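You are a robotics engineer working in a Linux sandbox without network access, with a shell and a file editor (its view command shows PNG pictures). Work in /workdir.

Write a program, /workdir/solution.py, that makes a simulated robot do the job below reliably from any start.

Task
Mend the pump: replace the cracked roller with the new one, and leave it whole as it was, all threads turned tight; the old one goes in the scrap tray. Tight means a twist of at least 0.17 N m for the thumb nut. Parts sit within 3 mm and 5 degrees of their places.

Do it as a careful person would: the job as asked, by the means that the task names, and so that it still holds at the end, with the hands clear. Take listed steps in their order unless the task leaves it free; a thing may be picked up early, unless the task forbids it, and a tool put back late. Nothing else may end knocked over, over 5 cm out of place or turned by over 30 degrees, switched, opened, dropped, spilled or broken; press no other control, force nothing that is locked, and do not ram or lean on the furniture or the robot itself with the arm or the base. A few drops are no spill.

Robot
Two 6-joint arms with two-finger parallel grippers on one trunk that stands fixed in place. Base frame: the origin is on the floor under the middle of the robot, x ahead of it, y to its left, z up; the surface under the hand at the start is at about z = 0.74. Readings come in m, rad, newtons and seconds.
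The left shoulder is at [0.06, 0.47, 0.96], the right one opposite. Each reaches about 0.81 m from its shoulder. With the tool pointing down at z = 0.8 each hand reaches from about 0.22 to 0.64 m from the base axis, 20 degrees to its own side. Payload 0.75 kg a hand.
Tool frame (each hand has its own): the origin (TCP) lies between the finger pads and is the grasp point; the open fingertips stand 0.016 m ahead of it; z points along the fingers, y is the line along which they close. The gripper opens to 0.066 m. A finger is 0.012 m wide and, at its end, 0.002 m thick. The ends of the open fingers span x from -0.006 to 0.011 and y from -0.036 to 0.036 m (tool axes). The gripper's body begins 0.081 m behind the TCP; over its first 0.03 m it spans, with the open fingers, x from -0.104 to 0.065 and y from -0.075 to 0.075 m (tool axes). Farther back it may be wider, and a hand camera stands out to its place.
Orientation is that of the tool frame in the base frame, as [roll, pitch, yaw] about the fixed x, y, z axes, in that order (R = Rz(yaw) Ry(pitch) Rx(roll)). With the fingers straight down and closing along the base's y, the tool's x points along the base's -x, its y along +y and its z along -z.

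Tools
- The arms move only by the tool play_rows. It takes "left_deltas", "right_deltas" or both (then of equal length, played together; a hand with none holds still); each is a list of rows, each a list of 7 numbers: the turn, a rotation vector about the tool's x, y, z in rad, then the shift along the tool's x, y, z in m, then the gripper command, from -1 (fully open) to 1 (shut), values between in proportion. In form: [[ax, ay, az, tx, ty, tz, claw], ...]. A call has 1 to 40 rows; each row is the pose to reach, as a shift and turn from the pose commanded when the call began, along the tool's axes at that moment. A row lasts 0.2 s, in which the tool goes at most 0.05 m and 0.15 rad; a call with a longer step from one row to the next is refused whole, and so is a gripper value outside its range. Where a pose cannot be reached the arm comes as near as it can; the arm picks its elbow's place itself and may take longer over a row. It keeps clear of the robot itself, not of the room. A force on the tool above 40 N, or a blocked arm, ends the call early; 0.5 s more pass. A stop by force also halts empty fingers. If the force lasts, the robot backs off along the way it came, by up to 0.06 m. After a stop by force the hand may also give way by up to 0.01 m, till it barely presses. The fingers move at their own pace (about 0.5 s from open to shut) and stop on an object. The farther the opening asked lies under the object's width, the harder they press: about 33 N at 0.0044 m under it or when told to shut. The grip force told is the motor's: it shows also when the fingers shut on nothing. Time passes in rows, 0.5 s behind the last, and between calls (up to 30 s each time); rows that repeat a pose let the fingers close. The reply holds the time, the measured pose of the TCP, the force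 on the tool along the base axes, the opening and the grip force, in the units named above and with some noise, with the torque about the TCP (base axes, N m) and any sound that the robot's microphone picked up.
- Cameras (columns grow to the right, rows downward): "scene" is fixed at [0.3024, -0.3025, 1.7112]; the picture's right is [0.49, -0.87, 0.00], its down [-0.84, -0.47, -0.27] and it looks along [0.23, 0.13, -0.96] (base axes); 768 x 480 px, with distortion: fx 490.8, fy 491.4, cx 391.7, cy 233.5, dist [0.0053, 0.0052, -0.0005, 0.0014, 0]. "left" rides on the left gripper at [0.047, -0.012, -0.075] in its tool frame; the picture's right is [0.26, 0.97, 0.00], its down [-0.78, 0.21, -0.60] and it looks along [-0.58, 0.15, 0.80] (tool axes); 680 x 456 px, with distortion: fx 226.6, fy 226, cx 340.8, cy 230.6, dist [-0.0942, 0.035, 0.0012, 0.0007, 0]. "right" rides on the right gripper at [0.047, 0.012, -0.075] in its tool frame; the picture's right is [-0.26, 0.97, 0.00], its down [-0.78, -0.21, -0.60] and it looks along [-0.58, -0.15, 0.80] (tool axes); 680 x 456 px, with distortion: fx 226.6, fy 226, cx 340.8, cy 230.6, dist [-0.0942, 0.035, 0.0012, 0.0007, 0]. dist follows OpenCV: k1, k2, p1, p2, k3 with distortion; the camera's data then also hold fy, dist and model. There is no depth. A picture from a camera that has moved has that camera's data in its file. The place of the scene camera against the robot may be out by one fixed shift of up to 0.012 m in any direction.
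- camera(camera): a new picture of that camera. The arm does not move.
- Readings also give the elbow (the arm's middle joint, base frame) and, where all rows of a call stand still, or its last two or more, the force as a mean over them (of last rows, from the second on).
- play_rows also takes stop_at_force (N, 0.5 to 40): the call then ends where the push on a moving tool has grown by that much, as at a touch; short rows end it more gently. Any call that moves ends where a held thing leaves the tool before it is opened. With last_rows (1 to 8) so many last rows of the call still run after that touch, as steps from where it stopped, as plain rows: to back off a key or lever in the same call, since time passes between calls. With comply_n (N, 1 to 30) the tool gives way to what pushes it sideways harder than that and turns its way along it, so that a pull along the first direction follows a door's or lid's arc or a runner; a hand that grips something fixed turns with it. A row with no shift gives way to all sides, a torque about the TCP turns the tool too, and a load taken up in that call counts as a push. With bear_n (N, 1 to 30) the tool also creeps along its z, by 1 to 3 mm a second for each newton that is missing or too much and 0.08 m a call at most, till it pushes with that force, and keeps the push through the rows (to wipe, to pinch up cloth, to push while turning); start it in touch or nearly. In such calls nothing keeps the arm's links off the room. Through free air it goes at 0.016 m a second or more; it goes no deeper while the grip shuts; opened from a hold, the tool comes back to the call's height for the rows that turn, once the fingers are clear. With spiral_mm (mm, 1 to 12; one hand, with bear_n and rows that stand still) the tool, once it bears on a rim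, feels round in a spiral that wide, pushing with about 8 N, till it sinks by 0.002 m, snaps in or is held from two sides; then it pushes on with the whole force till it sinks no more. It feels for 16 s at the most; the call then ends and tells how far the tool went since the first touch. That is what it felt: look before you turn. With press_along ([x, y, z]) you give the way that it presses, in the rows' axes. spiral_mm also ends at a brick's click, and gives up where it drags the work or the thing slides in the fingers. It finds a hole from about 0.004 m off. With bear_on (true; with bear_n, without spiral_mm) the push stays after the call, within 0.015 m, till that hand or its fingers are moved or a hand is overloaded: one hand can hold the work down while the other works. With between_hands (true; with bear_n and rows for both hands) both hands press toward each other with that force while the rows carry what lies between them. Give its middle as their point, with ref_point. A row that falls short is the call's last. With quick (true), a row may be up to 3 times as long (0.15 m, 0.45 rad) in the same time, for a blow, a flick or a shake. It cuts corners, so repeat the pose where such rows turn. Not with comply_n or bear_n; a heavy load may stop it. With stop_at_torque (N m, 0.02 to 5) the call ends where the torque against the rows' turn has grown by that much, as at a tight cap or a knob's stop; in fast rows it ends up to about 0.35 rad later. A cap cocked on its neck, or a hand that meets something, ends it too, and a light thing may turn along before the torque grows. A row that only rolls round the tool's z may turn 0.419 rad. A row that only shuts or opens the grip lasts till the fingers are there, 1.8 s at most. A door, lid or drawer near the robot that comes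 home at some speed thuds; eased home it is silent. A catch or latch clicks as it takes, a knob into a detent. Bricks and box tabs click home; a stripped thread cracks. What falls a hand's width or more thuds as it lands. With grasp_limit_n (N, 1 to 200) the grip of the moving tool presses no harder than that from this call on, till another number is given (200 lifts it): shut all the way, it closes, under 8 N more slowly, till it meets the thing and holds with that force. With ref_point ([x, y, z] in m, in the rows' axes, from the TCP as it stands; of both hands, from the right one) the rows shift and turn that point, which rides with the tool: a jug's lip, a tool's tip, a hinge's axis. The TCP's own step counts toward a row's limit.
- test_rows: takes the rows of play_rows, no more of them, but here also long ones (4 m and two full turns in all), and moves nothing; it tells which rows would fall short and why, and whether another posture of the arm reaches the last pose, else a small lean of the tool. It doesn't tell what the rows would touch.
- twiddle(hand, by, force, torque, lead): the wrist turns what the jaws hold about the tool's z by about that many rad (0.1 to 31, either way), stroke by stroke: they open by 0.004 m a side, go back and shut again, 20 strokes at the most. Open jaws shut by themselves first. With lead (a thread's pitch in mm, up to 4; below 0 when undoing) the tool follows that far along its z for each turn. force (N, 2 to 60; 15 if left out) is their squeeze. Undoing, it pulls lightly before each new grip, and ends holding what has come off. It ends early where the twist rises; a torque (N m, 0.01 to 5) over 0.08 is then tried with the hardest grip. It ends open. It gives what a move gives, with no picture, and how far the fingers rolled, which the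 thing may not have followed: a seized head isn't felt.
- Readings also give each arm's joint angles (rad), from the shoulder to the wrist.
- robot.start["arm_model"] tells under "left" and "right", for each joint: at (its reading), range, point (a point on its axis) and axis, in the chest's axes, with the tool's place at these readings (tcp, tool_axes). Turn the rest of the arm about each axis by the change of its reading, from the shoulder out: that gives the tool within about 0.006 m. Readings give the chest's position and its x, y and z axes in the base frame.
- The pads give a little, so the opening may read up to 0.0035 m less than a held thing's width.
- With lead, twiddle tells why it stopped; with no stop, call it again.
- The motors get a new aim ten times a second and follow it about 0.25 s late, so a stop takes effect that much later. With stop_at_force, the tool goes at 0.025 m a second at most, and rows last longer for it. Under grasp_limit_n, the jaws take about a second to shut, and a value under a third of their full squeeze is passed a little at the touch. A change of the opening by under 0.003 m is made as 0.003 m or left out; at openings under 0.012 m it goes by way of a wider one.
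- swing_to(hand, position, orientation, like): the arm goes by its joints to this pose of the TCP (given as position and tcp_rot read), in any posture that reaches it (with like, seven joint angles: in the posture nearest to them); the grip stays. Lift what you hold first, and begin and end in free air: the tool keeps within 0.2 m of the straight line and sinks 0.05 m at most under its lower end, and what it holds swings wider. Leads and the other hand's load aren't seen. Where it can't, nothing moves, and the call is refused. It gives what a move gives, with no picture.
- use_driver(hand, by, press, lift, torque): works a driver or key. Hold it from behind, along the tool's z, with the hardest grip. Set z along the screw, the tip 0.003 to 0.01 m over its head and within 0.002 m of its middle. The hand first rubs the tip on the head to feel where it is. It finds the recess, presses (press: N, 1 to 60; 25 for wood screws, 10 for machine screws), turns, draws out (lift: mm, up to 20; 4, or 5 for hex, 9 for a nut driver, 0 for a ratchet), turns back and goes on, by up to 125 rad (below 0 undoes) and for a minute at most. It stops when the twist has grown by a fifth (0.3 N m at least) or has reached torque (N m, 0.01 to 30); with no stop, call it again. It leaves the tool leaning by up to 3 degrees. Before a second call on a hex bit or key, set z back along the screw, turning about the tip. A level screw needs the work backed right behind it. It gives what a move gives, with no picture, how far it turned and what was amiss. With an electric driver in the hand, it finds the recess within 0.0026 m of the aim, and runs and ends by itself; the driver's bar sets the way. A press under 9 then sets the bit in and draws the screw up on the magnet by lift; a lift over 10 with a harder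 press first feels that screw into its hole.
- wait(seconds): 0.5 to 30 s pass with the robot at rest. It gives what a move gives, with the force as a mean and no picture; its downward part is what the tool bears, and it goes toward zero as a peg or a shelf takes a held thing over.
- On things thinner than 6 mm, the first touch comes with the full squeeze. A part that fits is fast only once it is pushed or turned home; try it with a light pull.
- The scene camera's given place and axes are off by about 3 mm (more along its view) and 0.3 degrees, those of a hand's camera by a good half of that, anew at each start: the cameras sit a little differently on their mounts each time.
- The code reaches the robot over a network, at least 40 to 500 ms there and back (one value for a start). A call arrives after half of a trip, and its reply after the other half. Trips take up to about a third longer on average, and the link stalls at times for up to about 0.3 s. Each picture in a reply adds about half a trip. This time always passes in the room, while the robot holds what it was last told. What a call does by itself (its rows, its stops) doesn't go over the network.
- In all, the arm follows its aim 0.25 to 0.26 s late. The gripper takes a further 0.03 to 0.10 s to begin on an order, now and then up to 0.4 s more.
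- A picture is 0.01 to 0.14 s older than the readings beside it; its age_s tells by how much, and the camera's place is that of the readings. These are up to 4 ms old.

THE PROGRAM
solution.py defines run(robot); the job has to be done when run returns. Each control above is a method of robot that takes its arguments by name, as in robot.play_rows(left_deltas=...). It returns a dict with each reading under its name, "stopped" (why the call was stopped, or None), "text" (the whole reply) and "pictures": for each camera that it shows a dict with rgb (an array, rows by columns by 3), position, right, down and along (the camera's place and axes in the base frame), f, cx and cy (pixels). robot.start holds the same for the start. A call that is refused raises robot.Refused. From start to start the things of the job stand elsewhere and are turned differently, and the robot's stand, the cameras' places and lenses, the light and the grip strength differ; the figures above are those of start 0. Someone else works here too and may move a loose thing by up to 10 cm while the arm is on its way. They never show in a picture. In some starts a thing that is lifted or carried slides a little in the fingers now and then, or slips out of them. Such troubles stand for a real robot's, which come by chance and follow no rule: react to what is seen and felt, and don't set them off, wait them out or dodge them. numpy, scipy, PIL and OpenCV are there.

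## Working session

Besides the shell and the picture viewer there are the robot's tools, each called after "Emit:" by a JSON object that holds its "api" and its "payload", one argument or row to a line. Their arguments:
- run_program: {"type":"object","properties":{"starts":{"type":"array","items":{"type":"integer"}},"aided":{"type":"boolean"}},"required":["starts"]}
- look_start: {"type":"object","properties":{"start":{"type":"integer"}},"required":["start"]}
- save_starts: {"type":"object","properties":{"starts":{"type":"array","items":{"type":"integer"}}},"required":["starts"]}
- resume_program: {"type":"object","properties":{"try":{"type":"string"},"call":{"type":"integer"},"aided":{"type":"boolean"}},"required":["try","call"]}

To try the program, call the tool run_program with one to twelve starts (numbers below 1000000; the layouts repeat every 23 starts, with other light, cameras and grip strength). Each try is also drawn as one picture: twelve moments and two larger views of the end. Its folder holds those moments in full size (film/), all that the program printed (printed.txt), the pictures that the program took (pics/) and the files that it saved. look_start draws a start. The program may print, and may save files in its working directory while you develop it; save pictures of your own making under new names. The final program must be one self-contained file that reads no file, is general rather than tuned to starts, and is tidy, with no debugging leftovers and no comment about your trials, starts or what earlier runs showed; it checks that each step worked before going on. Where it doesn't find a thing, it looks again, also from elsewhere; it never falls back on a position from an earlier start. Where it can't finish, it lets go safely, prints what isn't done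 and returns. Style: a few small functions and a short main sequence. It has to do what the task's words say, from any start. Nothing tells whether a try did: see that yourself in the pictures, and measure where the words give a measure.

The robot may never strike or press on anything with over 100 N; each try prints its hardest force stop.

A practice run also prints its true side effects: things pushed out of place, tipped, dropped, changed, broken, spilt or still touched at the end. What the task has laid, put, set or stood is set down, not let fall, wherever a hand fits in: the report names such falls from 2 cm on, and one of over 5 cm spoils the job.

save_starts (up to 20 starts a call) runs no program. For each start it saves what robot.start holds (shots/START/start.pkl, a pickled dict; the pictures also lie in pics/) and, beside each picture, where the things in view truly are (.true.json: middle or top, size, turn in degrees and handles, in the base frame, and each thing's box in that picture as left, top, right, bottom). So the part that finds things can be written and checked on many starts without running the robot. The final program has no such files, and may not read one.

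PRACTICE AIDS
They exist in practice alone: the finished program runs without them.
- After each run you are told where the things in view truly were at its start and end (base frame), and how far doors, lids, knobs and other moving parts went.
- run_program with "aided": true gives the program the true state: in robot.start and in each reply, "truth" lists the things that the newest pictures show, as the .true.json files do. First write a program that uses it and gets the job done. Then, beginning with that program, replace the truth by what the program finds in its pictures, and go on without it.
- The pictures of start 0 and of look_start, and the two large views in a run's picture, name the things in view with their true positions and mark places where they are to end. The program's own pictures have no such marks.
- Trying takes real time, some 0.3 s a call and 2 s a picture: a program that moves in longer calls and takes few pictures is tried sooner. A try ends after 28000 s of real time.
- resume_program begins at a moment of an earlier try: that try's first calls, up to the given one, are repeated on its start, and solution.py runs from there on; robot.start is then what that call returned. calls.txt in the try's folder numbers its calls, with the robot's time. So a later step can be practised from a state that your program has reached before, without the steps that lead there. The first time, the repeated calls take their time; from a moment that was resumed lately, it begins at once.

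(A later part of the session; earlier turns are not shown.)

View /workdir/v/m.png

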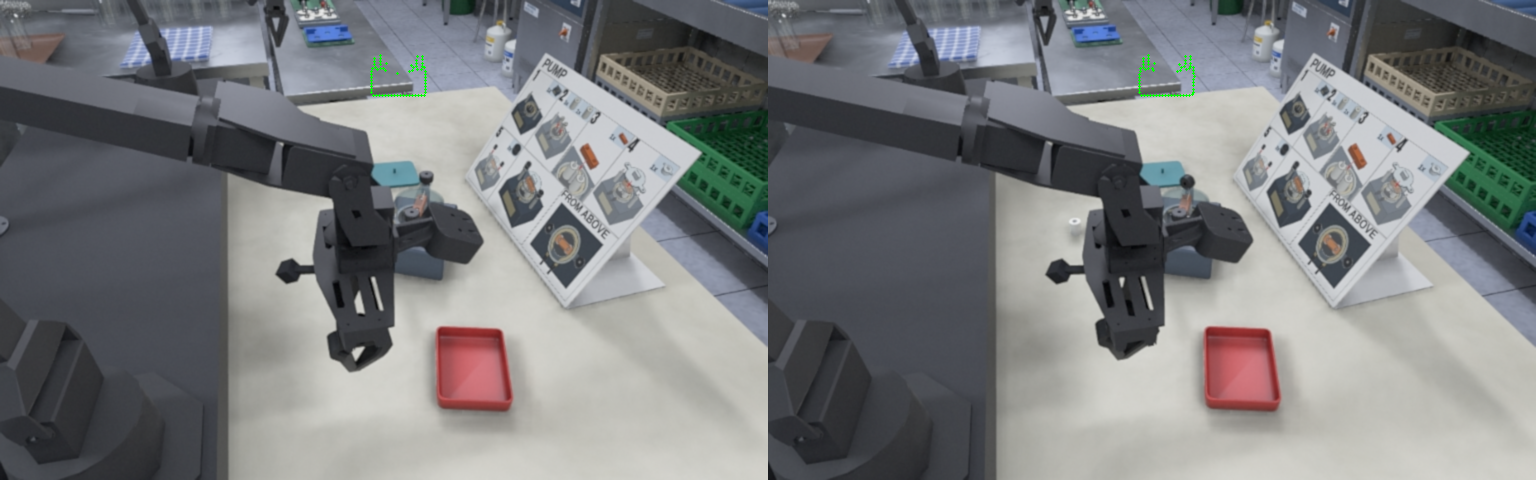

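```bash
cd /workdir && wc -l src/*.py && cat src/e_job.py
```

```text
   88 src/a_geom.py
   64 src/b_shapes.py
  194 src/c_vision.py
  216 src/d_hand.py
   70 src/dbg.py
  492 src/e_job.py
   15 src/z_run.py
 1139 total
# ---------------------------------------------------------------- the job

TRIES = 5  # at each step
GENTLE, SEATED = 10, 0.15  # the grip that spins a nut, and the twist that no free nut needs
TIGHT, LOOSE, PITCH = 0.111, 0.117, 0.001  # a nut's heights on the pump, and its way in one turn
LOOKOUTS = [np.array([x, side * y, TABLE]) for side in (1, -1)
            for x, y in ((0.6, 0.15), (0.6, 0.35), (0.42, 0.4), (0.42, 0.2), (0.26, 0.25), (0.26, 0.05))]


class Part(Thing):
    """A loose part of the pump, which comes free `rise` above its seat.

    The fingers take it `hold` above its foot, and at its seat up to `play` rad off square (0: it is not round)."""

    def __init__(self, name, shape, tone, sides, seat, rise, hold, play):
        super().__init__(name, shape, tone, sides)
        self.seat, self.rise, self.hold, self.play = shift(seat[0] / 1000, 0, seat[1]), rise, hold, play

    def grasp(self, hand, pose):
        """The tool's pose in the part's frame, to take it from above as it stands or lies at `pose`."""
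        hold, play, square = (self.hold, self.play, 0) if upright(pose) else (self.height / 2, 0, np.pi / 2)
        off = wrap(hand.heading(pose) - bearing(pose[:, 0]) - square, np.pi)
        tool = hand.leaned(shift(*apply(pose, UP * hold)) @ downward(hand.heading(pose) - off + np.clip(off, -play, play)))
        return inv(pose) @ tool @ shift(z=0.003 - 0.008 * tilt(tool))

    def span(self, held):
        """An opening that clears the part."""
        return min(np.ptp(apply(inv(held), self.shape[0][0])[:, 1]) + 0.013, OPEN)


class Bench:
    """What is known of the things on the table. One hand works at a time, while the other is parked."""

    def __init__(self, robot):
        self.robot = robot
        self.hands = [Hand(robot, "left"), Hand(robot, "right")]
        self.pump = Thing("pump", HOUSING, (-0.11, 0.22, -0.78))
        self.tray = Thing("scrap tray", TRAY, (0.89, 0.11, -0.75))
        self.board = Thing("spares board", BOARD, (-0.56, 0.15, -0.5))
        self.nuts = [Part("thumb nut", NUT, (-0.07, 0.19, -1.45), 4, (way * STUD_X, TIGHT), 0.006, 0.011, 2) for way in (1, -1)]
        self.cover = Part("cover", COVER, (-0.07, 0.07, -0.3), 1, (0, 0.075), 0.016, 0.044, 0)
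        self.bridge = Part("bridge", BRIDGE, (0.57, -0.38, -0.8), 2, (0, 0.0944), 0.009, 0.007, 0)
        self.old = Part("cracked roller", ROLLER, (0.22, -0.3, -0.75), 2, (PIN_X, 0.066), 0.037, 0.021, 0.15)
        self.new = Part("new roller", ROLLER, (-0.03, 0.09, 0), 2, (PIN_X, 0.066), 0.037, 0.021, 0.15)
        self.mounted = [self.old, self.bridge, self.cover, *self.nuts]
        self.things = [self.pump, self.tray, self.board, self.new, *self.mounted]
        self.hand, self.load, self.held = self.hands[0], None, None  # held: the tool's pose in the load's frame

    def seat(self, part):
        return self.pump.pose @ part.seat

    def nearest(self, pose, wanted=None):
        """The hand for a place: the wanted one if it reaches there, else the nearer one."""
        if wanted and apart(wanted.shoulder, pose) < Hand.REACH:
            return wanted
        return min(self.hands, key=lambda hand: apart(hand.shoulder, pose))

    def use(self, hand):
        if hand is not self.hand:
            self.hand.park()
            self.hand = hand
        if not hand.calibrated and self.pump.pose is not None:
            self.face(self.pump.pose)
            self.sight()
            hand.calibrated = True

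    def face(self, pose):
        """Bring the hand's camera over a place, or as near as it goes."""
        hand, reach = self.hand, np.clip(apart(self.hand.shoulder, pose) - 0.01, 0.26, 0.62)
        place = apply(hand.shoulder @ turn(z=hand.heading(pose)), [reach, 0, 0])
        hand.width = hand.width if self.load else OPEN
        hand.go(hand.above(hand.pose), hand.above(shift(*place) @ downward(hand.heading(pose))))

    def hiding(self, but=None):
        """The fingers and their load, which hide things from the hand's camera."""
        if self.load in (None, but):
            return self.hand.fingers()
        return self.hand.fingers() + placed(self.load.opaque, self.hand.pose @ inv(self.held), 30, False)

    def sight(self):
        """Look at the pump, and learn from it where the hand truly is, or else where the pump has slid to."""
        hand, likely = self.hand, self.pump.pose
        view, others, slack = hand.look(), self.hiding(), [0.01] * 3 + [0.05] * 3
        shape = HOUSING + sum((placed(part.opaque, part.seat, 5, False) for part in self.mounted), [])
        pose, quality, information = view.fit(shape, likely, others, slack)
        if quality < 0.85:
            pose = view.search(shape, likely, others, 0.04, 0.002, np.linspace(-0.12, 0.12, 7))
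            pose, quality, information = view.fit(shape, pose, others, slack, WIDE)
        measured = likely @ inv(pose) @ hand.pose
        print('  sight', mm(gap(measured, hand.pose)), round(quality, 2), end=' '); quality < .9 and show(view, placed(shape, pose) + others, 'sight') is None  # DBG
        if quality < 0.65:
            raise Trouble("the pump is not where it was")
        lever = carry(shift(*-measured[:3, 3]) @ likely)
        if not hand.learn(measured, 4 * lever @ inv(information) @ lever.T + np.diag([1e-8] * 3 + [1e-6] * 3)):
            self.place_pump(pose, likely)
        view.pose = hand.pose @ hand.mount
        return view

    def place_pump(self, pose, before):
        """Take the pump to stand level at this pose, and the same way round as before."""
        yaw = bearing(before[:, 0]) + wrap(bearing(pose[:, 0]) - bearing(before[:, 0]), np.pi)
        self.pump.pose = shift(*pose[:2, 3], TABLE) @ turn(z=yaw)
        print('PUMP', mm(gap(self.pump.pose, shift())))  # DBG

    def measure(self, part, view, likely):
        """Where a part is in a close view."""
        others = self.hiding(part)
        pose, quality, _ = view.fit(part.shape, likely, others, np.r_[[0.002] * 3, 0.01 + 0.03 * abs(likely[2, :3])])
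        for start in (likely, view.search(part.shape, likely, others, 0.012, 0.001)):
            other, merit, _ = view.fit(part.shape, start, others, [0.004] * 3 + [0.1] * 3, WIDE)
            if merit > quality + 0.12:
                pose, quality = other, merit
        print('  measure', part.name, mm(gap(pose, likely)), round(quality, 2)); show(view, placed(part.shape, pose) + others, part.name[:3]); LOG.append((part.name, _N[0], view.raw, view.pose, likely, pose, others, self.robot.last.get('truth'), self.pump.pose))  # DBG
        if quality < (0.55 if part not in (self.load, *self.mounted) else 0.45 if part.opaque else 0.2):
            raise Trouble(f"the {part.name} is not where it should be")
        return pose

    def overview(self):
        self.hand.park()
        return View(self.robot.camera(camera="scene")["pictures"]["scene"])

    def close_view(self, pose):
        self.use(self.hand if self.load else self.nearest(pose, self.hand))
        self.face(pose)
        return self.hand.look()

    def views(self, thing):
        """Ever more views in which a thing may show: where it was, where its colour shows, and all over the table."""
        if thing.pose is not None:
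            yield self.close_view(thing.pose)
        overview = self.overview()
        if not isinstance(thing, Part):
            yield overview
        for place in overview.patches(thing) + LOOKOUTS:
            yield self.close_view(shift(*place))

    def find(self, thing):
        for view in self.views(thing):
            others = self.hiding() + ([] if thing is self.pump else placed(HOUSING, self.pump.pose, 10, False))
            places = [place for place in view.patches(thing) if view.f * thing.radius > 7 * norm(place - view.pose[:3, 3])]
            merit = lambda fit: fit[1] + (fit[1] > 0.7 and thing.pose is not None and apart(fit[0], thing.pose) < 0.02)
            pose, quality = max((view.match(thing, place, others) for place in places), key=merit, default=(None, 0))
            print(' find', thing.name, len(places), round(quality, 2), quality and mm(gap(pose, shift()))); show(view, quality and placed(thing.shape, pose) + others, 'find'); LOG.append(('find ' + thing.name, _N[0], view.raw, view.pose, None, pose, others, self.robot.last.get('truth'), self.pump.pose))  # DBG
            if quality > (0.55 if thing is self.tray else 0.7):
                thing.pose = pose
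                return
        raise Trouble(f"the {thing.name} is nowhere to be seen")

    def find_pump(self):
        before, self.pump.pose = self.pump.pose, None
        try:
            self.find(self.pump)
            self.place_pump(self.pump.pose, shift() if before is None else before)
        except Trouble:
            self.pump.pose = before
            raise

    def free_spot(self, part, hands, least_reach):
        """A place on the table with room for a part and the fingers, which all these hands reach."""
        places = BENCH[::5, ::5].reshape(-1, 3)
        away = lambda pose: norm(places[:, :2] - pose[:2, 3], axis=1)
        reach = np.array([away(hand.shoulder) for hand in hands])
        fit = (reach.min(0) > least_reach) & (reach.max(0) < 0.575) & (places[:, 0] > 0.285) & (abs(places[:, 1]) < 0.5)
        room = np.min([away(thing.pose) - thing.radius - part.radius - 0.04 * (thing is self.pump) for thing in self.things
                       if thing.pose is not None and thing not in (part, *self.mounted)], axis=0)
        merit = np.minimum(room, 0.05) - 0.1 * away(shift(0.33, 0.28 * np.mean([hand.sign for hand in hands])))
        return shift(*places[fit][merit[fit].argmax()])


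class Job(Bench):
    """The work. Each step raises Trouble if its check fails, and can be begun again after `recover`."""

    def check_hold(self, view):
        """See how the load sits in the fingers now. False if that does not show."""
        if self.hand.opening < EMPTY:
            raise Trouble(f"the {self.load.name} is not in the fingers")
        with suppress(Trouble):
            self.held = inv(self.measure(self.load, view, self.hand.pose @ inv(self.held))) @ self.hand.pose
            return True
        return False

    def reach_for(self, part, held):
        """Bring the open fingers round a part."""
        hand, mounted = self.hand, part in self.mounted
        hand.width = part.span(held)
        hand.hover((self.seat(part) if mounted else part.pose) @ held)
        view = self.sight() if mounted else hand.look()
        part.pose = self.seat(part) if mounted else self.measure(part, view, part.pose)
        hand.settle(part.pose @ held, 0.001)

    def lift(self, part):
        """Grip a part and pull lightly. True if it comes free; if not, the hand eases back."""
        hand = self.hand
        hand.grip(0)
        state(hand, 'gripped')  # DBG
        gripped, before, risen = hand.pose, -1, 0
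        while hand.opening > EMPTY and before + 0.004 < risen < part.rise + 0.006:
            with suppress(Trouble):  # the joints' friction alone can cause a stop
                hand.slide(UP * (part.rise + 0.014 - risen), free=False)
            before, risen = risen, hand.pose[2, 3] - gripped[2, 3]
            state(hand, f'  risen {risen:.4f}')  # DBG
        if hand.opening > EMPTY and risen < part.rise + 0.002:
            hand.slide(-UP * (abs(risen) + 0.001), free=False)
            return False
        if part in self.mounted:
            self.mounted.remove(part)
        self.load, self.held = part, inv(part.pose) @ gripped
        self.check_hold(hand.look())
        return True

    def take(self, part, held):
        self.reach_for(part, held)
        if not self.lift(part):
            raise Trouble(f"the {part.name} does not come free")

    def let_go(self):
        hand, part = self.hand, self.load
        part.pose, self.load = hand.pose @ inv(self.held), None
        hand.grip(part.span(self.held))
        hand.slide(UP * 0.03)

    def put(self, pose):
        """Set the load down."""
        hand, part = self.hand, self.load
        hand.hover(pose @ self.held, 0.015)
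        self.check_hold(hand.look())
        hand.slide(UP * (part.foot(pose) - part.foot(hand.pose @ inv(self.held)) - 0.004), free=False)
        state(hand, 'down'); print(mm(gap(hand.pose @ inv(self.held), pose)))  # DBG
        self.let_go()
        part.pose = self.measure(part, hand.look(), part.resting(part.pose))

    def set_aside(self, *others):
        """Set the load on a free spot, in reach of other hands too. If it lies, its top points at the shoulder."""
        hand, part = self.hand, self.load
        rest = part.rest(part.pose)
        spot = self.free_spot(part, {hand, *others}, 0.35 if upright(rest) else 0.5)
        back = (turn(z=0.4) @ rest)[:, 2] if abs(rest[2, 2]) < 0.7 else (rest @ self.held)[:, 0]
        self.put(spot @ turn(z=hand.heading(spot) - bearing(-back)) @ rest)

    def tip_up(self, part):
        """Give a part a quarter turn: take it aslant, and set it down aslant with the wrist rolled half round."""
        middle, heading = shift(*apply(part.pose, UP * part.height / 2)), self.hand.heading(part.pose)
        off = wrap(heading - bearing(part.pose[:, 0]) - np.pi / 2, np.pi)
        self.take(part, inv(part.pose) @ middle @ downward(heading - off) @ turn(y=-0.8) @ shift(z=0.002))
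        pose = middle @ downward(heading + 2.7) @ turn(y=0.68) @ inv(self.held)
        self.put(shift(z=TABLE - part.foot(pose)) @ pose)

    def bring(self, part, hand):
        """See to it that a loose part stands upright in reach of a hand."""
        for _ in range(4):
            if part.pose is not None:
                self.use(self.nearest(part.pose, hand))
            self.find(part)
            if upright(part.pose) and 0.33 < apart(hand.shoulder, part.pose) < Hand.REACH:
                return
            self.use(self.nearest(part.pose, self.hand))
            if upright(part.pose):
                self.square_up(part)
            self.take(part, part.grasp(self.hand, part.pose))
            self.set_aside(hand)
            if not upright(part.pose):
                self.tip_up(part)
        raise Trouble(f"the {part.name} does not stand in reach")

    def square_up(self, part, held=downward(0)):
        """Of the poses that an upright part's symmetry allows, choose the one that lets the hand face it."""
        angle = self.hand.heading(part.pose) - bearing(-(part.pose @ held)[:, 0])
        part.pose = part.pose @ turn(z=angle if part.play else angle - wrap(angle, np.pi))

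    def hand_for(self, part):
        """The hand that takes a part to where it belongs."""
        return self.nearest((self.tray if part is self.old else self.pump).pose)

    def fetch(self, part, goal):
        """Get a part into the hand that serves its goal, held as that goal needs it."""
        hand = self.hand_for(part)
        if part in self.mounted:
            self.use(self.nearest(self.pump.pose))
            self.take(part, part.grasp(self.hand, self.seat(part)))
            if self.hand is hand:
                return
            self.set_aside(hand)
        self.bring(part, hand)
        self.use(hand)
        held = part.grasp(hand, goal)
        self.square_up(part, held)
        self.take(part, held)

    def press_home(self, part):
        """Lower the load onto its seat, ever more firmly where it sticks once it is in. True if it gets there."""
        hand, push, before = self.hand, 0.003, 1
        while push < 0.02:
            miss = gap(self.seat(part), hand.pose @ inv(self.held))
            left = -miss[2]
            print('  press', mm(miss), hand.force)  # DBG
            if left > before - 0.001:
                if left < 0.0025:
                    self.check_hold(self.sight())
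                    return (hand.pose @ inv(self.held) - self.seat(part))[2, 3] < 0.003
                if left > part.rise - 0.003:
                    break
                push += 0.005
            before = left
            try:
                hand.slide(np.r_[miss[:2], -min(left, 0.009) - push], free=False)
            except Trouble:
                break
        return False

    def mount(self, part):
        self.fetch(part, self.seat(part))
        hand = self.hand
        hand.hover(self.seat(part) @ self.held, part.rise + 0.014)
        for k in range(8):
            if not self.check_hold(self.sight()):
                raise Trouble(f"the {part.name} sits askew in the fingers")
            home = self.seat(part) @ self.held
            way = apply(turn(z=2.4 * k), [0.0005 * np.sqrt(k), 0, part.rise + 0.005])
            hand.go(hand.offset(hand.angles(home), way), speed=0.04)
            hand.settle(shift(*way) @ home, 0.0005)
            if self.press_home(part):
                break
            hand.slide(UP * (home[2, 3] - hand.pose[2, 3] + part.rise + 0.013), free=False)
        else:
            raise Trouble(f"the {part.name} does not go onto its seat")
        self.mounted.append(part)
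        self.let_go()
        self.check_seat(part)

    def check_seat(self, part):
        view = self.sight()
        pose = inv(self.seat(part)) @ self.measure(part, view, self.seat(part))
        if norm(pose[:3, 3]) > 0.0028 or tilt(pose) > 0.08:
            raise Trouble(f"the {part.name} does not sit as it should")

    def set_to(self, nut):
        """Bring the fingers round a nut on the pump. Gives the widest sweep that the arm has there."""
        self.use(self.nearest(self.seat(nut)))
        self.reach_for(nut, nut.grasp(self.hand, self.seat(nut)))
        return self.hand.take_stance()

    def stroke(self, nut, sweep, force):
        """Swing back with open fingers, grip the nut and turn it from -sweep to sweep. Gives the twist at the end."""
        hand, hold, height = self.hand, UP * 0.0075, nut.seat[2, 3] - PITCH * sweep / np.pi
        hand.wind(apply(nut.pose, hold), -sweep, 0.036)
        with suppress(Trouble):
            nut.pose = self.measure(nut, hand.look(), shift(*nut.pose[:3, 3]))
        miss = apply(nut.pose, hold) - hand.pose[:3, 3]
        print('    miss', mm(np.r_[miss, 0, 0, 0]))  # DBG
        if norm(miss[:2]) > 0.0025 or abs(miss[2]) > 0.004:
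            hand.settle(shift(*miss) @ hand.pose, 0.002, 0.0035)
        nut.seat[2, 3] = min(nut.seat[2, 3], height)  # the safe guess, should the stroke be cut short
        hand.wind(hand.pose[:3, 3], sweep, 0, force)
        state(hand, f'stroke {sweep:.2f} twist {hand.twist:.2f}'); print([(o['centre'][2], o['yaw']) for o in LOG[-1][7] or [] if 'nut' in o['name'] and norm(o['centre'] - nut.pose[:3, 3]) < .03])  # DBG
        if hand.opening < 0.018:
            raise Trouble("the fingers lost the thumb nut")
        nut.seat[2, 3] = max(height, TIGHT)
        return hand.twist

    def unscrew(self, nut):
        """Spin a nut up to just short of its thread's end, then turn on and pull by turns till it comes off."""
        widest = self.set_to(nut)
        left = (LOOSE - nut.seat[2, 3]) / PITCH * np.pi - 0.65
        if left > 0:
            self.stroke(nut, -0.4, HARD)
            for _ in range(count := int(left / widest) + 1):
                self.stroke(nut, -left / count, GENTLE)
        for _ in range(10):
            self.stroke(nut, -min(0.7, widest), GENTLE)
            if self.lift(nut):
                return self.hand.rise()
        self.leave(nut)
        raise Trouble("the thumb nut does not come off")

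    def tighten(self, nut):
        """Spin a nut down, then feel for its seat in short strokes, and go on till the twist has been firm."""
        widest = self.set_to(nut)
        twist, firmness = self.stroke(nut, 0.25, HARD), 0
        while twist < SEATED and (left := (nut.seat[2, 3] - TIGHT) / PITCH * np.pi) > 0.9:
            self.stroke(nut, min(left - 0.6, widest), GENTLE)
        for _ in range(30):
            twist = self.stroke(nut, 0.1 if twist > SEATED else 0.25, HARD)
            firmness += np.clip(twist - SEATED, 0, 0.12)
            if firmness > 0.21:
                return self.leave(nut)
        self.leave(nut)
        raise Trouble("the thumb nut does not get tight")

    def leave(self, nut):
        """Draw the fingers off a nut, and check that it has come as far as it was turned."""
        hand, nut.seat[2, 3] = self.hand, min(nut.seat[2, 3], LOOSE)
        hand.wind(hand.pose[:3, 3], 0, 0.038)
        hand.slide(UP * 0.035)
        height = self.measure(nut, self.sight(), self.seat(nut))[2, 3] - TABLE
        hand.rise()
        if abs(height - nut.seat[2, 3]) > 0.0025:
            nut.seat[2, 3] = np.clip(height - PITCH, TIGHT, LOOSE)
            raise Trouble("the thumb nut has not followed the fingers")

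    def look_round(self):
        for hand in self.hands:
            hand.park()
            hand.see_fingers()
        self.find_pump()
        self.find(self.tray)
        for place in self.overview().patches(self.board)[:1]:
            self.board.pose = self.new.pose = shift(*place)

    def lay_ready(self):
        self.find(self.new)
        self.bring(self.new, self.hand_for(self.new))

    def take_off(self, part):
        if part not in self.mounted:
            return self.find(part)
        if part in self.nuts:
            self.unscrew(part)
        else:
            self.fetch(part, self.seat(part))
        self.set_aside()

    def spot_crack(self):
        """The cracked roller is the one that has gone brown."""
        self.use(self.nearest(self.pump.pose))
        self.face(self.pump.pose)
        tops = np.array([disc(7.5, 94, x) for x in (-PIN_X, PIN_X)])
        brown = np.median(self.sight().tones(apply(self.pump.pose, tops)) @ [1, -1, 0], axis=1)
        print('brown', brown)  # DBG
        if not abs(brown[1] - brown[0]) > 0.2:
            raise Trouble("the rollers look alike")
        way = np.sign(brown[1] - brown[0])
        self.old.seat[0, 3] = way * PIN_X / 1000
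        self.new.seat = self.old.seat @ shift(-way * 0.0007)  # its rim has to get past the tube

    def in_tray(self):
        self.find(self.tray)
        self.find(self.old)
        middle = apply(inv(self.tray.pose) @ self.old.pose, UP * self.old.height / 2)
        return (abs(middle) < [0.06, 0.045, 0.03]).all()

    def scrap(self):
        if self.old in self.mounted or not self.in_tray():
            self.fetch(self.old, self.tray.pose)
            self.find(self.tray)
            spot = shift(*self.tray.pose[:2, 3], TABLE + 0.004)
            self.put(spot @ turn(z=self.hand.heading(spot) - bearing(-self.held[:, 0])))

    def recover(self):
        """Come clear with empty fingers, whatever was going on."""
        hand, part = self.hand, self.load
        if part:
            hand.grip(0)
        if part and hand.opening < EMPTY:
            part.pose, self.load = hand.pose @ inv(self.held), None
            if apart(part.pose, self.seat(part)) < 0.005:
                self.mounted.append(part)
        if not self.load:
            hand.grip(min(hand.opening + 0.012, max(hand.width, 0.037)))
        if hand.pose[2, 3] < TRAVEL - 0.02:
            hand.slide(UP * 0.04, free=False)
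        hand.rise()
        if self.load:
            self.set_aside()

    def attempt(self, step, *arguments):
        for again in range(TRIES):
            try:
                if again:
                    self.recover()
                    self.find_pump()
                step(*arguments)
                return True
            except (Trouble, self.robot.Refused) as trouble:
                print(f"Trouble: {trouble}.")
                state(self.hand, 'trouble'); truth(self.robot)  # DBG
        return False

    def steps(self):
        yield "find the pump and the scrap tray", self.look_round
        yield "lay the new roller ready", self.lay_ready
        for part in (*self.nuts, self.cover, self.bridge):
            yield f"take off the {part.name}", self.take_off, part
        yield "tell which roller is cracked", self.spot_crack
        yield "put it in the scrap tray", self.scrap
        for part in (self.new, self.bridge, self.cover):
            yield f"mount the {part.name}", self.mount, part
        for nut in self.nuts:
            yield "set a thumb nut on", self.mount, nut
            yield "turn it tight", self.tighten, nut
        yield "check the scrap tray", self.scrap
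```

```bash
cd /workdir && cat src/a_geom.py src/b_shapes.py
```

```text
from contextlib import suppress

import cv2
import numpy as np
from numpy.linalg import inv, norm
from scipy.spatial.transform import Rotation

TABLE, TRAVEL = 0.74, 0.93  # heights of the table, and of the fingertips on longer ways
OPEN, EMPTY, HARD = 0.066, 0.006, 200  # widest opening, opening that holds nothing, and no limit on the grip
UP = np.array([0.0, 0.0, 1.0])


class Trouble(Exception):
    """A step did not work."""


# ---------------------------------------------------------------- geometry

def rot(vector):
    return Rotation.from_rotvec(vector).as_matrix()


def rotvec(pose):
    return Rotation.from_matrix(pose[:3, :3]).as_rotvec()


def frame(axes=np.eye(3), place=(0, 0, 0)):
    pose = np.eye(4)
    pose[:3, :3], pose[:3, 3] = axes, place
    return pose


def shift(x=0.0, y=0.0, z=0.0):
    return frame(place=(x, y, z))


def turn(x=0.0, y=0.0, z=0.0):
    return frame(rot([x, y, z]))


def apply(pose, points):
    return np.asarray(points) @ pose[:3, :3].T + pose[:3, 3]


def gap(a, b):
    """Shift and turn that lead from pose b to pose a."""
    return np.r_[a[:3, 3] - b[:3, 3], rotvec(a[:3, :3] @ b[:3, :3].T)]


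def moved(pose, step):
    return frame(rot(step[3:]) @ pose[:3, :3], pose[:3, 3] + step[:3])


def unit(vectors):
    return vectors / (norm(vectors, axis=-1, keepdims=True) + 1e-12)


def bearing(vector):
    return np.arctan2(vector[1], vector[0])


def wrap(angle, period=2 * np.pi):
    return (angle + period / 2) % period - period / 2


def tilt(pose):
    return np.arccos(min(1.0, abs(pose[2, 2])))


def upright(pose):
    return pose[2, 2] > 0.7


def apart(a, b):
    """Level distance between two poses."""
    return norm(a[:2, 3] - b[:2, 3])


def downward(yaw):
    return turn(z=yaw) @ turn(y=np.pi)


def carry(pose):
    """Turns a small shift and turn of a frame, on its own axes, into the same motion told at the origin."""
    axes = pose[:3, :3]
    return np.block([[axes, np.cross(pose[:3, 3], axes.T).T], [np.zeros((3, 3)), axes]])


# ---------------------------------------------------------------- shapes
# A shape is a list of convex solids (points, layer, edge). A solid hides the outlines of those of its own and lower
# layers. Its own outline is not used, or darker or lighter than what lies round it, or either.

UNUSED, DARK, LIGHT, EITHER = 0, 1, -1, 2


def disc(radius, z, x=0.0, y=0.0):
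    """Points of a level circle; all shapes are given in mm."""
    a = np.linspace(0, 2 * np.pi, 48, endpoint=False)
    return np.c_[x + radius * np.cos(a), y + radius * np.sin(a), np.full(48, z)] / 1000


def ends(radius, low, high, layer, edge, x=0.0):
    """The two ends of a cylinder or a hole, each of which shows from its own side only."""
    return [(disc(radius, low, x)[::-1], layer, edge), (disc(radius, high, x), layer, edge)]


def cylinder(radius, low, high, x=0.0, y=0.0):
    return np.r_[disc(radius, low, x, y), disc(radius, high, x, y)]


def slab(half_x, half_y, low, high, radius):
    return np.vstack([cylinder(radius, low, high, x * (half_x - radius), y * (half_y - radius))
                      for x in (-1, 1) for y in (-1, 1)])


def box(half_x, half_y, low, high, radius):
    a, b = np.mgrid[0:np.pi / 2:4j, 0:np.pi / 2:4j].reshape(2, -1)
    corner = np.array([half_x, half_y, (high - low) / 2]) + radius * (
        np.c_[np.cos(a) * np.cos(b), np.sin(a) * np.cos(b), np.sin(b)] - 1)
    signs = np.mgrid[-1:2:2, -1:2:2, -1:2:2].reshape(3, -1).T
    return ((corner * signs[:, None]).reshape(-1, 3) + [0, 0, (low + high) / 2]) / 1000


def placed(shape, pose, layer=0, used=True):
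    return [(apply(pose, points), own + layer, edge if used else UNUSED) for points, own, edge in shape]


def finger_shape(opening):
    tip = [[8.4, 0, 15.2], [-1.3, 0, 15.2], [8.4, 2.4, 15.2], [-1.3, 2.4, 15.2],
           [19.9, 5.3, -40], [-20.9, 5.3, -40], [19.9, 24, -40], [-20.9, 24, -40]]
    root = [[x, y, z] for x, z in ((20, -35), (-20, -35), (31, -47), (28, -62), (-29, -62)) for y in (4, 27)]
    return [((np.array(points) / 1000 + [0, opening / 2, -0.013]) * [1, side, 1], layer, edge)
            for side in (-1, 1) for points, layer, edge in ((tip, 50, DARK), (root, 51, UNUSED))]


STUD_X, PIN_X = 61.1, 17.2
HOUSING = [(box(77.9, 59.85, 3.1, 63.3, 5.1), 0, DARK), (cylinder(43, 63.3, 75), 1, EITHER), (disc(37, 75), 2, DARK)]
COVER = [(box(15, 6, 36, 52, 1), 0, UNUSED), (cylinder(43, 0, 36), 1, DARK), (box(58, 9, 32, 36, 0.1), 0, EITHER)]
BRIDGE = [(box(27.05, 8.05, 0.2, 11.3, 1), 0, EITHER)]
for way in (-1, 1):
    HOUSING += [(cylinder(8, 63.3, 106.5, way * STUD_X), 3, EITHER),  # post
                (cylinder(3, 106.5, 123, way * STUD_X), 4, UNUSED),  # stud
                (cylinder(11, 66, 94, way * PIN_X), 3, UNUSED)]  # roller
    HOUSING += [(cylinder(6, way * 43, way * 72, x, 69.2)[:, [0, 2, 1]], 1, UNUSED) for x in (-16, 16)]  # tube ends
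    COVER += [(cylinder(11, 32, 36, way * STUD_X), 1, EITHER), (disc(3.6, 34, way * STUD_X), 2, EITHER)]
    BRIDGE += ends(3.9, 0.2, 11.3, 2, EITHER, way * PIN_X)
NUT = [(np.r_[cylinder(12.9, 5.3, 16.6), cylinder(11.7, 4.7, 17.6)], 1, DARK), (cylinder(7, 0, 4.7), 0, UNUSED),
       (disc(3.3, 17.7), 2, DARK)]
ROLLER = [(cylinder(11, 0, 28), 0, EITHER), *ends(11, 0, 28, 1, EITHER), *ends(3.9, 0, 28, 2, DARK)]
TRAY = [(slab(64, 49, 1.5, 24, 8), 0, DARK)]
BOARD = [(slab(50, 50, 0, 8, 10), 0, DARK)]
```

```bash
cd /workdir && cat src/c_vision.py
```

```text
# ---------------------------------------------------------------- vision

WIDE = (14, 10, 6, 4, 3, 2, 2)  # how far edges are sought, in pixels, round by round
CELL = 0.002
BENCH = np.mgrid[0.17:0.78:CELL, -0.6:0.6:CELL, TABLE:TABLE:1j][..., 0].transpose(1, 2, 0)


def flat(points):
    return points[..., :2] / np.maximum(points[..., 2:], 1e-3)


class View:
    """A picture with its lens, and its camera's pose in the base frame."""

    def __init__(self, picture):
        self.image = cv2.GaussianBlur(picture["rgb"].astype(np.float32), (0, 0), 0.6)
        self.f = picture["f"]
        self.raw = {k: v for k, v in picture.items()}  # DBG
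        self.lens = np.array([[self.f, 0, picture["cx"]], [0, picture.get("fy", self.f), picture["cy"]], [0, 0, 1]])
        self.dist = np.array(picture.get("dist", np.zeros(5)), float)
        axes = np.c_[picture["right"], picture["down"], picture["along"]]
        self.pose = frame(Rotation.from_matrix(axes).as_matrix(), picture["position"])

    def pixels(self, rays):
        x, y = rays[..., 0], rays[..., 1]
        k1, k2, p1, p2, k3 = self.dist
        r = np.minimum(x * x + y * y, 5)
        gain = 1 + r * (k1 + r * (k2 + r * k3))
        bent = [x * gain + 2 * p1 * x * y + p2 * (r + 2 * x * x), y * gain + 2 * p2 * x * y + p1 * (r + 2 * y * y)]
        return np.stack(bent, -1) * self.lens.diagonal()[:2] + self.lens[:2, 2]

    def project(self, points):
        return self.pixels(flat(apply(inv(self.pose), points)))

    def shows(self, pixels):
        return ((pixels > 3) & (pixels < np.array(self.image.shape[1::-1]) - 4)).all(-1)

    def colours(self, pixels):
        pixels = np.clip(pixels, -9, 9999).astype(np.float32)
        return cv2.remap(self.image, pixels[..., 0], pixels[..., 1], cv2.INTER_CUBIC, borderMode=cv2.BORDER_REPLICATE)

    def averted(self, points):
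        """Whether these points (camera frame) form a disc that does not show its face."""
        if len(points) != 48:
            return False
        across = points[24] - points[0]
        return np.cross(across, unit(points[36] - points[12])) @ points[0] * self.f > -3.5 * points[0] @ points[0]

    def outline(self, shape):
        """Visible points on a shape's outlines (camera frame), their normals in the picture and their edge kinds."""
        shape = [solid for solid in placed(shape, inv(self.pose)) if not self.averted(solid[0])]
        hulls = []
        for points, _, _ in shape:
            hull = points[cv2.convexHull(flat(points).astype(np.float32), returnPoints=False)[:, 0]]
            sides = np.roll(flat(hull), -1, 0) - flat(hull)
            hulls.append((hull, norm(sides, axis=1), unit(sides[:, ::-1] * [1, -1])))
        found = [np.zeros((0, 6))]
        for (hull, lengths, normals), (_, layer, edge) in zip(hulls, shape):
            if edge == UNUSED or hull[:, 2].min() < 0.01:
                continue
            way_round = np.r_[0, np.cumsum(lengths)]
            at = np.linspace(0, way_round[-1], int(np.clip(way_round[-1] * self.f / 3, 10, 500)), endpoint=False)
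            corners = np.c_[flat(hull), 1 / hull[:, 2]]
            x, y, near = (np.interp(at, way_round, np.r_[c, c[0]]) for c in corners.T)
            rays = np.c_[x, y]
            seen = self.shows(self.pixels(rays))
            for (other, _, outward), (_, other_layer, _) in zip(hulls, shape):
                if other is not hull and other_layer >= layer:
                    seen &= (rays @ outward.T - (flat(other) * outward).sum(1)).max(1) > 2.5 / self.f
            side = np.searchsorted(way_round, at, "right") - 1
            found.append(np.c_[rays / near[:, None], 1 / near, normals[side], np.full(len(at), edge)][seen])
        found = np.vstack(found)
        return found[:, :3], found[:, 3:5], found[:, 5]

    def edges(self, rays, normals, kinds, reach):
        """The best edge within `reach` pixels along each normal, and how clear it is (0 to 1)."""
        steps = np.arange(-reach - 1, reach + 1.1, 0.5)
        lines = rays[:, None] + steps[:, None] * normals[:, None] / self.f
        beside = normals[:, None, ::-1] * [1, -1] / self.f
        colours = sum(self.colours(self.pixels(lines + k * beside)) for k in (-1, 0, 1)) / 3
        change = colours[:, 2:] - colours[:, :-2]
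        slope = norm(change, axis=2) * ((kinds[:, None] == EITHER) | (change.sum(2) * kinds[:, None] > 0))
        before, peak, after, steps = slope[:, :-2], slope[:, 1:-1], slope[:, 2:], steps[2:-2]
        merit = peak * (peak > before) * (peak >= after) * np.exp(-0.7 * (steps / reach) ** 2)
        best = np.arange(len(rays)), merit.argmax(1)
        fine = (after - before)[best] / np.maximum((2 * peak - before - after)[best], 1e-6)
        offsets = steps[best[1]] + np.clip(fine, -1, 1) / 4
        return rays + normals * offsets[:, None] / self.f, np.clip((peak[best] - 3) / 10, 0, 1) * (merit[best] > 0)

    def fit(self, shape, pose, others, slack, reaches=WIDE[2:]):
        """Move a shape from its likely pose onto the picture's edges; slack: how far it may go on its own six axes.

        Gives the pose, the share of the outline that lies on edges, and the fit's information matrix."""
        likely, prior = pose, np.diag(1 / np.square(slack))
        for reach in reaches:
            points, normals, kinds = self.outline(placed(shape, pose) + others)
            if len(points) < 12:
                return pose, 0.0, prior
            targets, clear = self.edges(flat(points), normals, kinds, reach)
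            own = apply(inv(pose) @ self.pose, points)
            for _ in range(4):
                to_camera = inv(self.pose) @ pose
                points = apply(to_camera, own)
                miss = ((targets - flat(points)) * normals).sum(1) * self.f
                pull = np.c_[normals, -(normals * flat(points)).sum(1)] / points[:, 2:] * self.f @ to_camera[:3, :3]
                jacobian = np.c_[pull, np.cross(own, pull)]
                weighted = jacobian.T * clear / (1 + (4 * miss / reach) ** 2) ** 2
                information = weighted @ jacobian + prior
                step = np.linalg.solve(information, weighted @ miss - prior @ gap(inv(likely) @ pose, np.eye(4)))
                pose = pose @ moved(np.eye(4), step)
        return pose, float(np.mean((abs(miss) < 1) * (clear > 0.2))), information

    def contrast(self, shape, poses, others):
        """How well the outline of a shape lies along edges of the picture, for many poses close to the first."""
        points, normals, kinds = self.outline(placed(shape, poses[0]) + others)
        if len(points) < 12:
            return np.zeros(len(poses))
        some = slice(None, None, len(points) // 200 + 1)
        moves = inv(self.pose) @ np.array(poses) @ inv(poses[0]) @ self.pose
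        rays = flat(points[some] @ moves[:, :3, :3].transpose(0, 2, 1) + moves[:, None, :3, 3])
        out = normals[some] * 2 / self.f
        across, along = (self.colours(self.pixels(rays + d)) - self.colours(self.pixels(rays - d))
                         for d in (out, out[:, ::-1] * [1, -1]))
        right_way = (kinds[some] == EITHER) | (across.sum(2) * kinds[some] > 0)
        return (np.sqrt(norm(across, axis=2)) * right_way - np.sqrt(norm(along, axis=2))).mean(1)

    def search(self, shape, pose, others, reach, step, turns=(0,)):
        """The best of the poses on a level grid round the given one."""
        grid = np.arange(-round(reach / step), round(reach / step) + 1) * step
        shifts = np.array([shift()] + [shift(x, y) for x in grid for y in grid])
        poses = [shifts @ pose @ turn(z=angle) for angle in turns]
        scores = np.concatenate([self.contrast(shape, group, others) for group in poses])
        return np.concatenate(poses)[scores.argmax()]

    def tones(self, points):
        """Redness, blueness and brightness (logarithmic) at a grid of points; NaN outside the picture."""
        rays = flat(apply(inv(self.pose), points))
        pixels = self.pixels(np.clip(rays, -3, 3))
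        tones = np.log(np.maximum(self.colours(pixels), 0) + 10) @ [[1, 0, 1 / 3], [-1, -1, 1 / 3], [0, 1, 1 / 3]]
        return np.where(self.shows(pixels)[..., None], tones, np.nan)

    def patches(self, thing):
        """Places, the best first, where a patch of the thing's colour and size shows on the table."""
        grid = BENCH + UP * thing.height / 2
        tones = self.tones(grid)
        tones -= np.median(tones[tones[..., 2] >= np.nanquantile(tones[..., 2], 0.6)], axis=0)
        alike = np.nan_to_num(np.exp(-np.square((cv2.GaussianBlur(tones, (3, 3), 0) - thing.tone) / thing.spread).sum(2) / 2))
        size = thing.radius / CELL
        inner, outer = (cv2.GaussianBlur(alike, (0, 0), k * size) for k in (0.5, 2))
        _, blobs, measures, _ = cv2.connectedComponentsWithStats((inner > 0.12).astype(np.uint8))
        merit = (inner - 1.1 * outer) * (measures[blobs, cv2.CC_STAT_AREA] < 18 * size ** 2) * (BENCH[..., 0] < 0.72)
        places = []
        while len(places) < 4 and merit.max() > 0.02:
            places.append(BENCH.reshape(-1, 3)[merit.argmax()])
            merit[norm(BENCH - places[-1], axis=2) < 2 * thing.radius] = 0
        return places

    def match(self, thing, place, others):
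        """The way of lying near a place that suits the picture best, and how well it does."""
        fits = []
        for rest in thing.rests:
            step = 0.001 + 0.04 * thing.radius
            turns = np.arange(0, np.pi, 2 * step / thing.radius)
            pose = self.search(placed(thing.shape, rest), shift(*place), others, 10 * step, step, turns) @ rest
            slack = np.r_[0.005, 0.005, 0.005, 0.005 + 0.2 * abs(pose[2, :3])]
            fits.append(self.fit(thing.shape, pose, others, slack)[:2])
        return max(fits, key=lambda fit: fit[1])


class Thing:
    """A shape that stands on its origin. Its tone is told against the table's; it can rest on so many sides."""

    def __init__(self, name, shape, tone, sides=1):
        self.name, self.shape, self.tone, self.pose = name, shape, np.array(tone), None
        self.opaque = [] if shape is COVER else shape
        self.points = np.vstack([solid[0] for solid in shape])
        self.radius, self.height = norm(self.points[:, :2], axis=1).max(), shape[0][0][:, 2].max()
        self.spread = np.r_[[0.012 + 0.25 * norm(tone[:2]) + 0.03 * abs(tone[2])] * 2, 0.3 + 0.15 * abs(tone[2])]
        tipped = [turn(x=k * np.pi / 2) @ shift(z=-self.height / 2) for k in range(1, sides)]
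        self.rests = [shift()] + [shift(z=-self.foot(pose)) @ pose for pose in tipped]

    def foot(self, pose):
        return apply(pose, self.points)[:, 2].min()

    def rest(self, pose):
        """The way of resting that is nearest to a pose."""
        return max(self.rests, key=lambda rest: rest[2, :3] @ pose[2, :3])

    def resting(self, pose):
        """The pose into which the thing settles when it is let go."""
        base = pose @ inv(self.rest(pose))
        return shift(*base[:2, 3], self.foot(pose)) @ turn(z=bearing(base[:, 0])) @ self.rest(pose)
```

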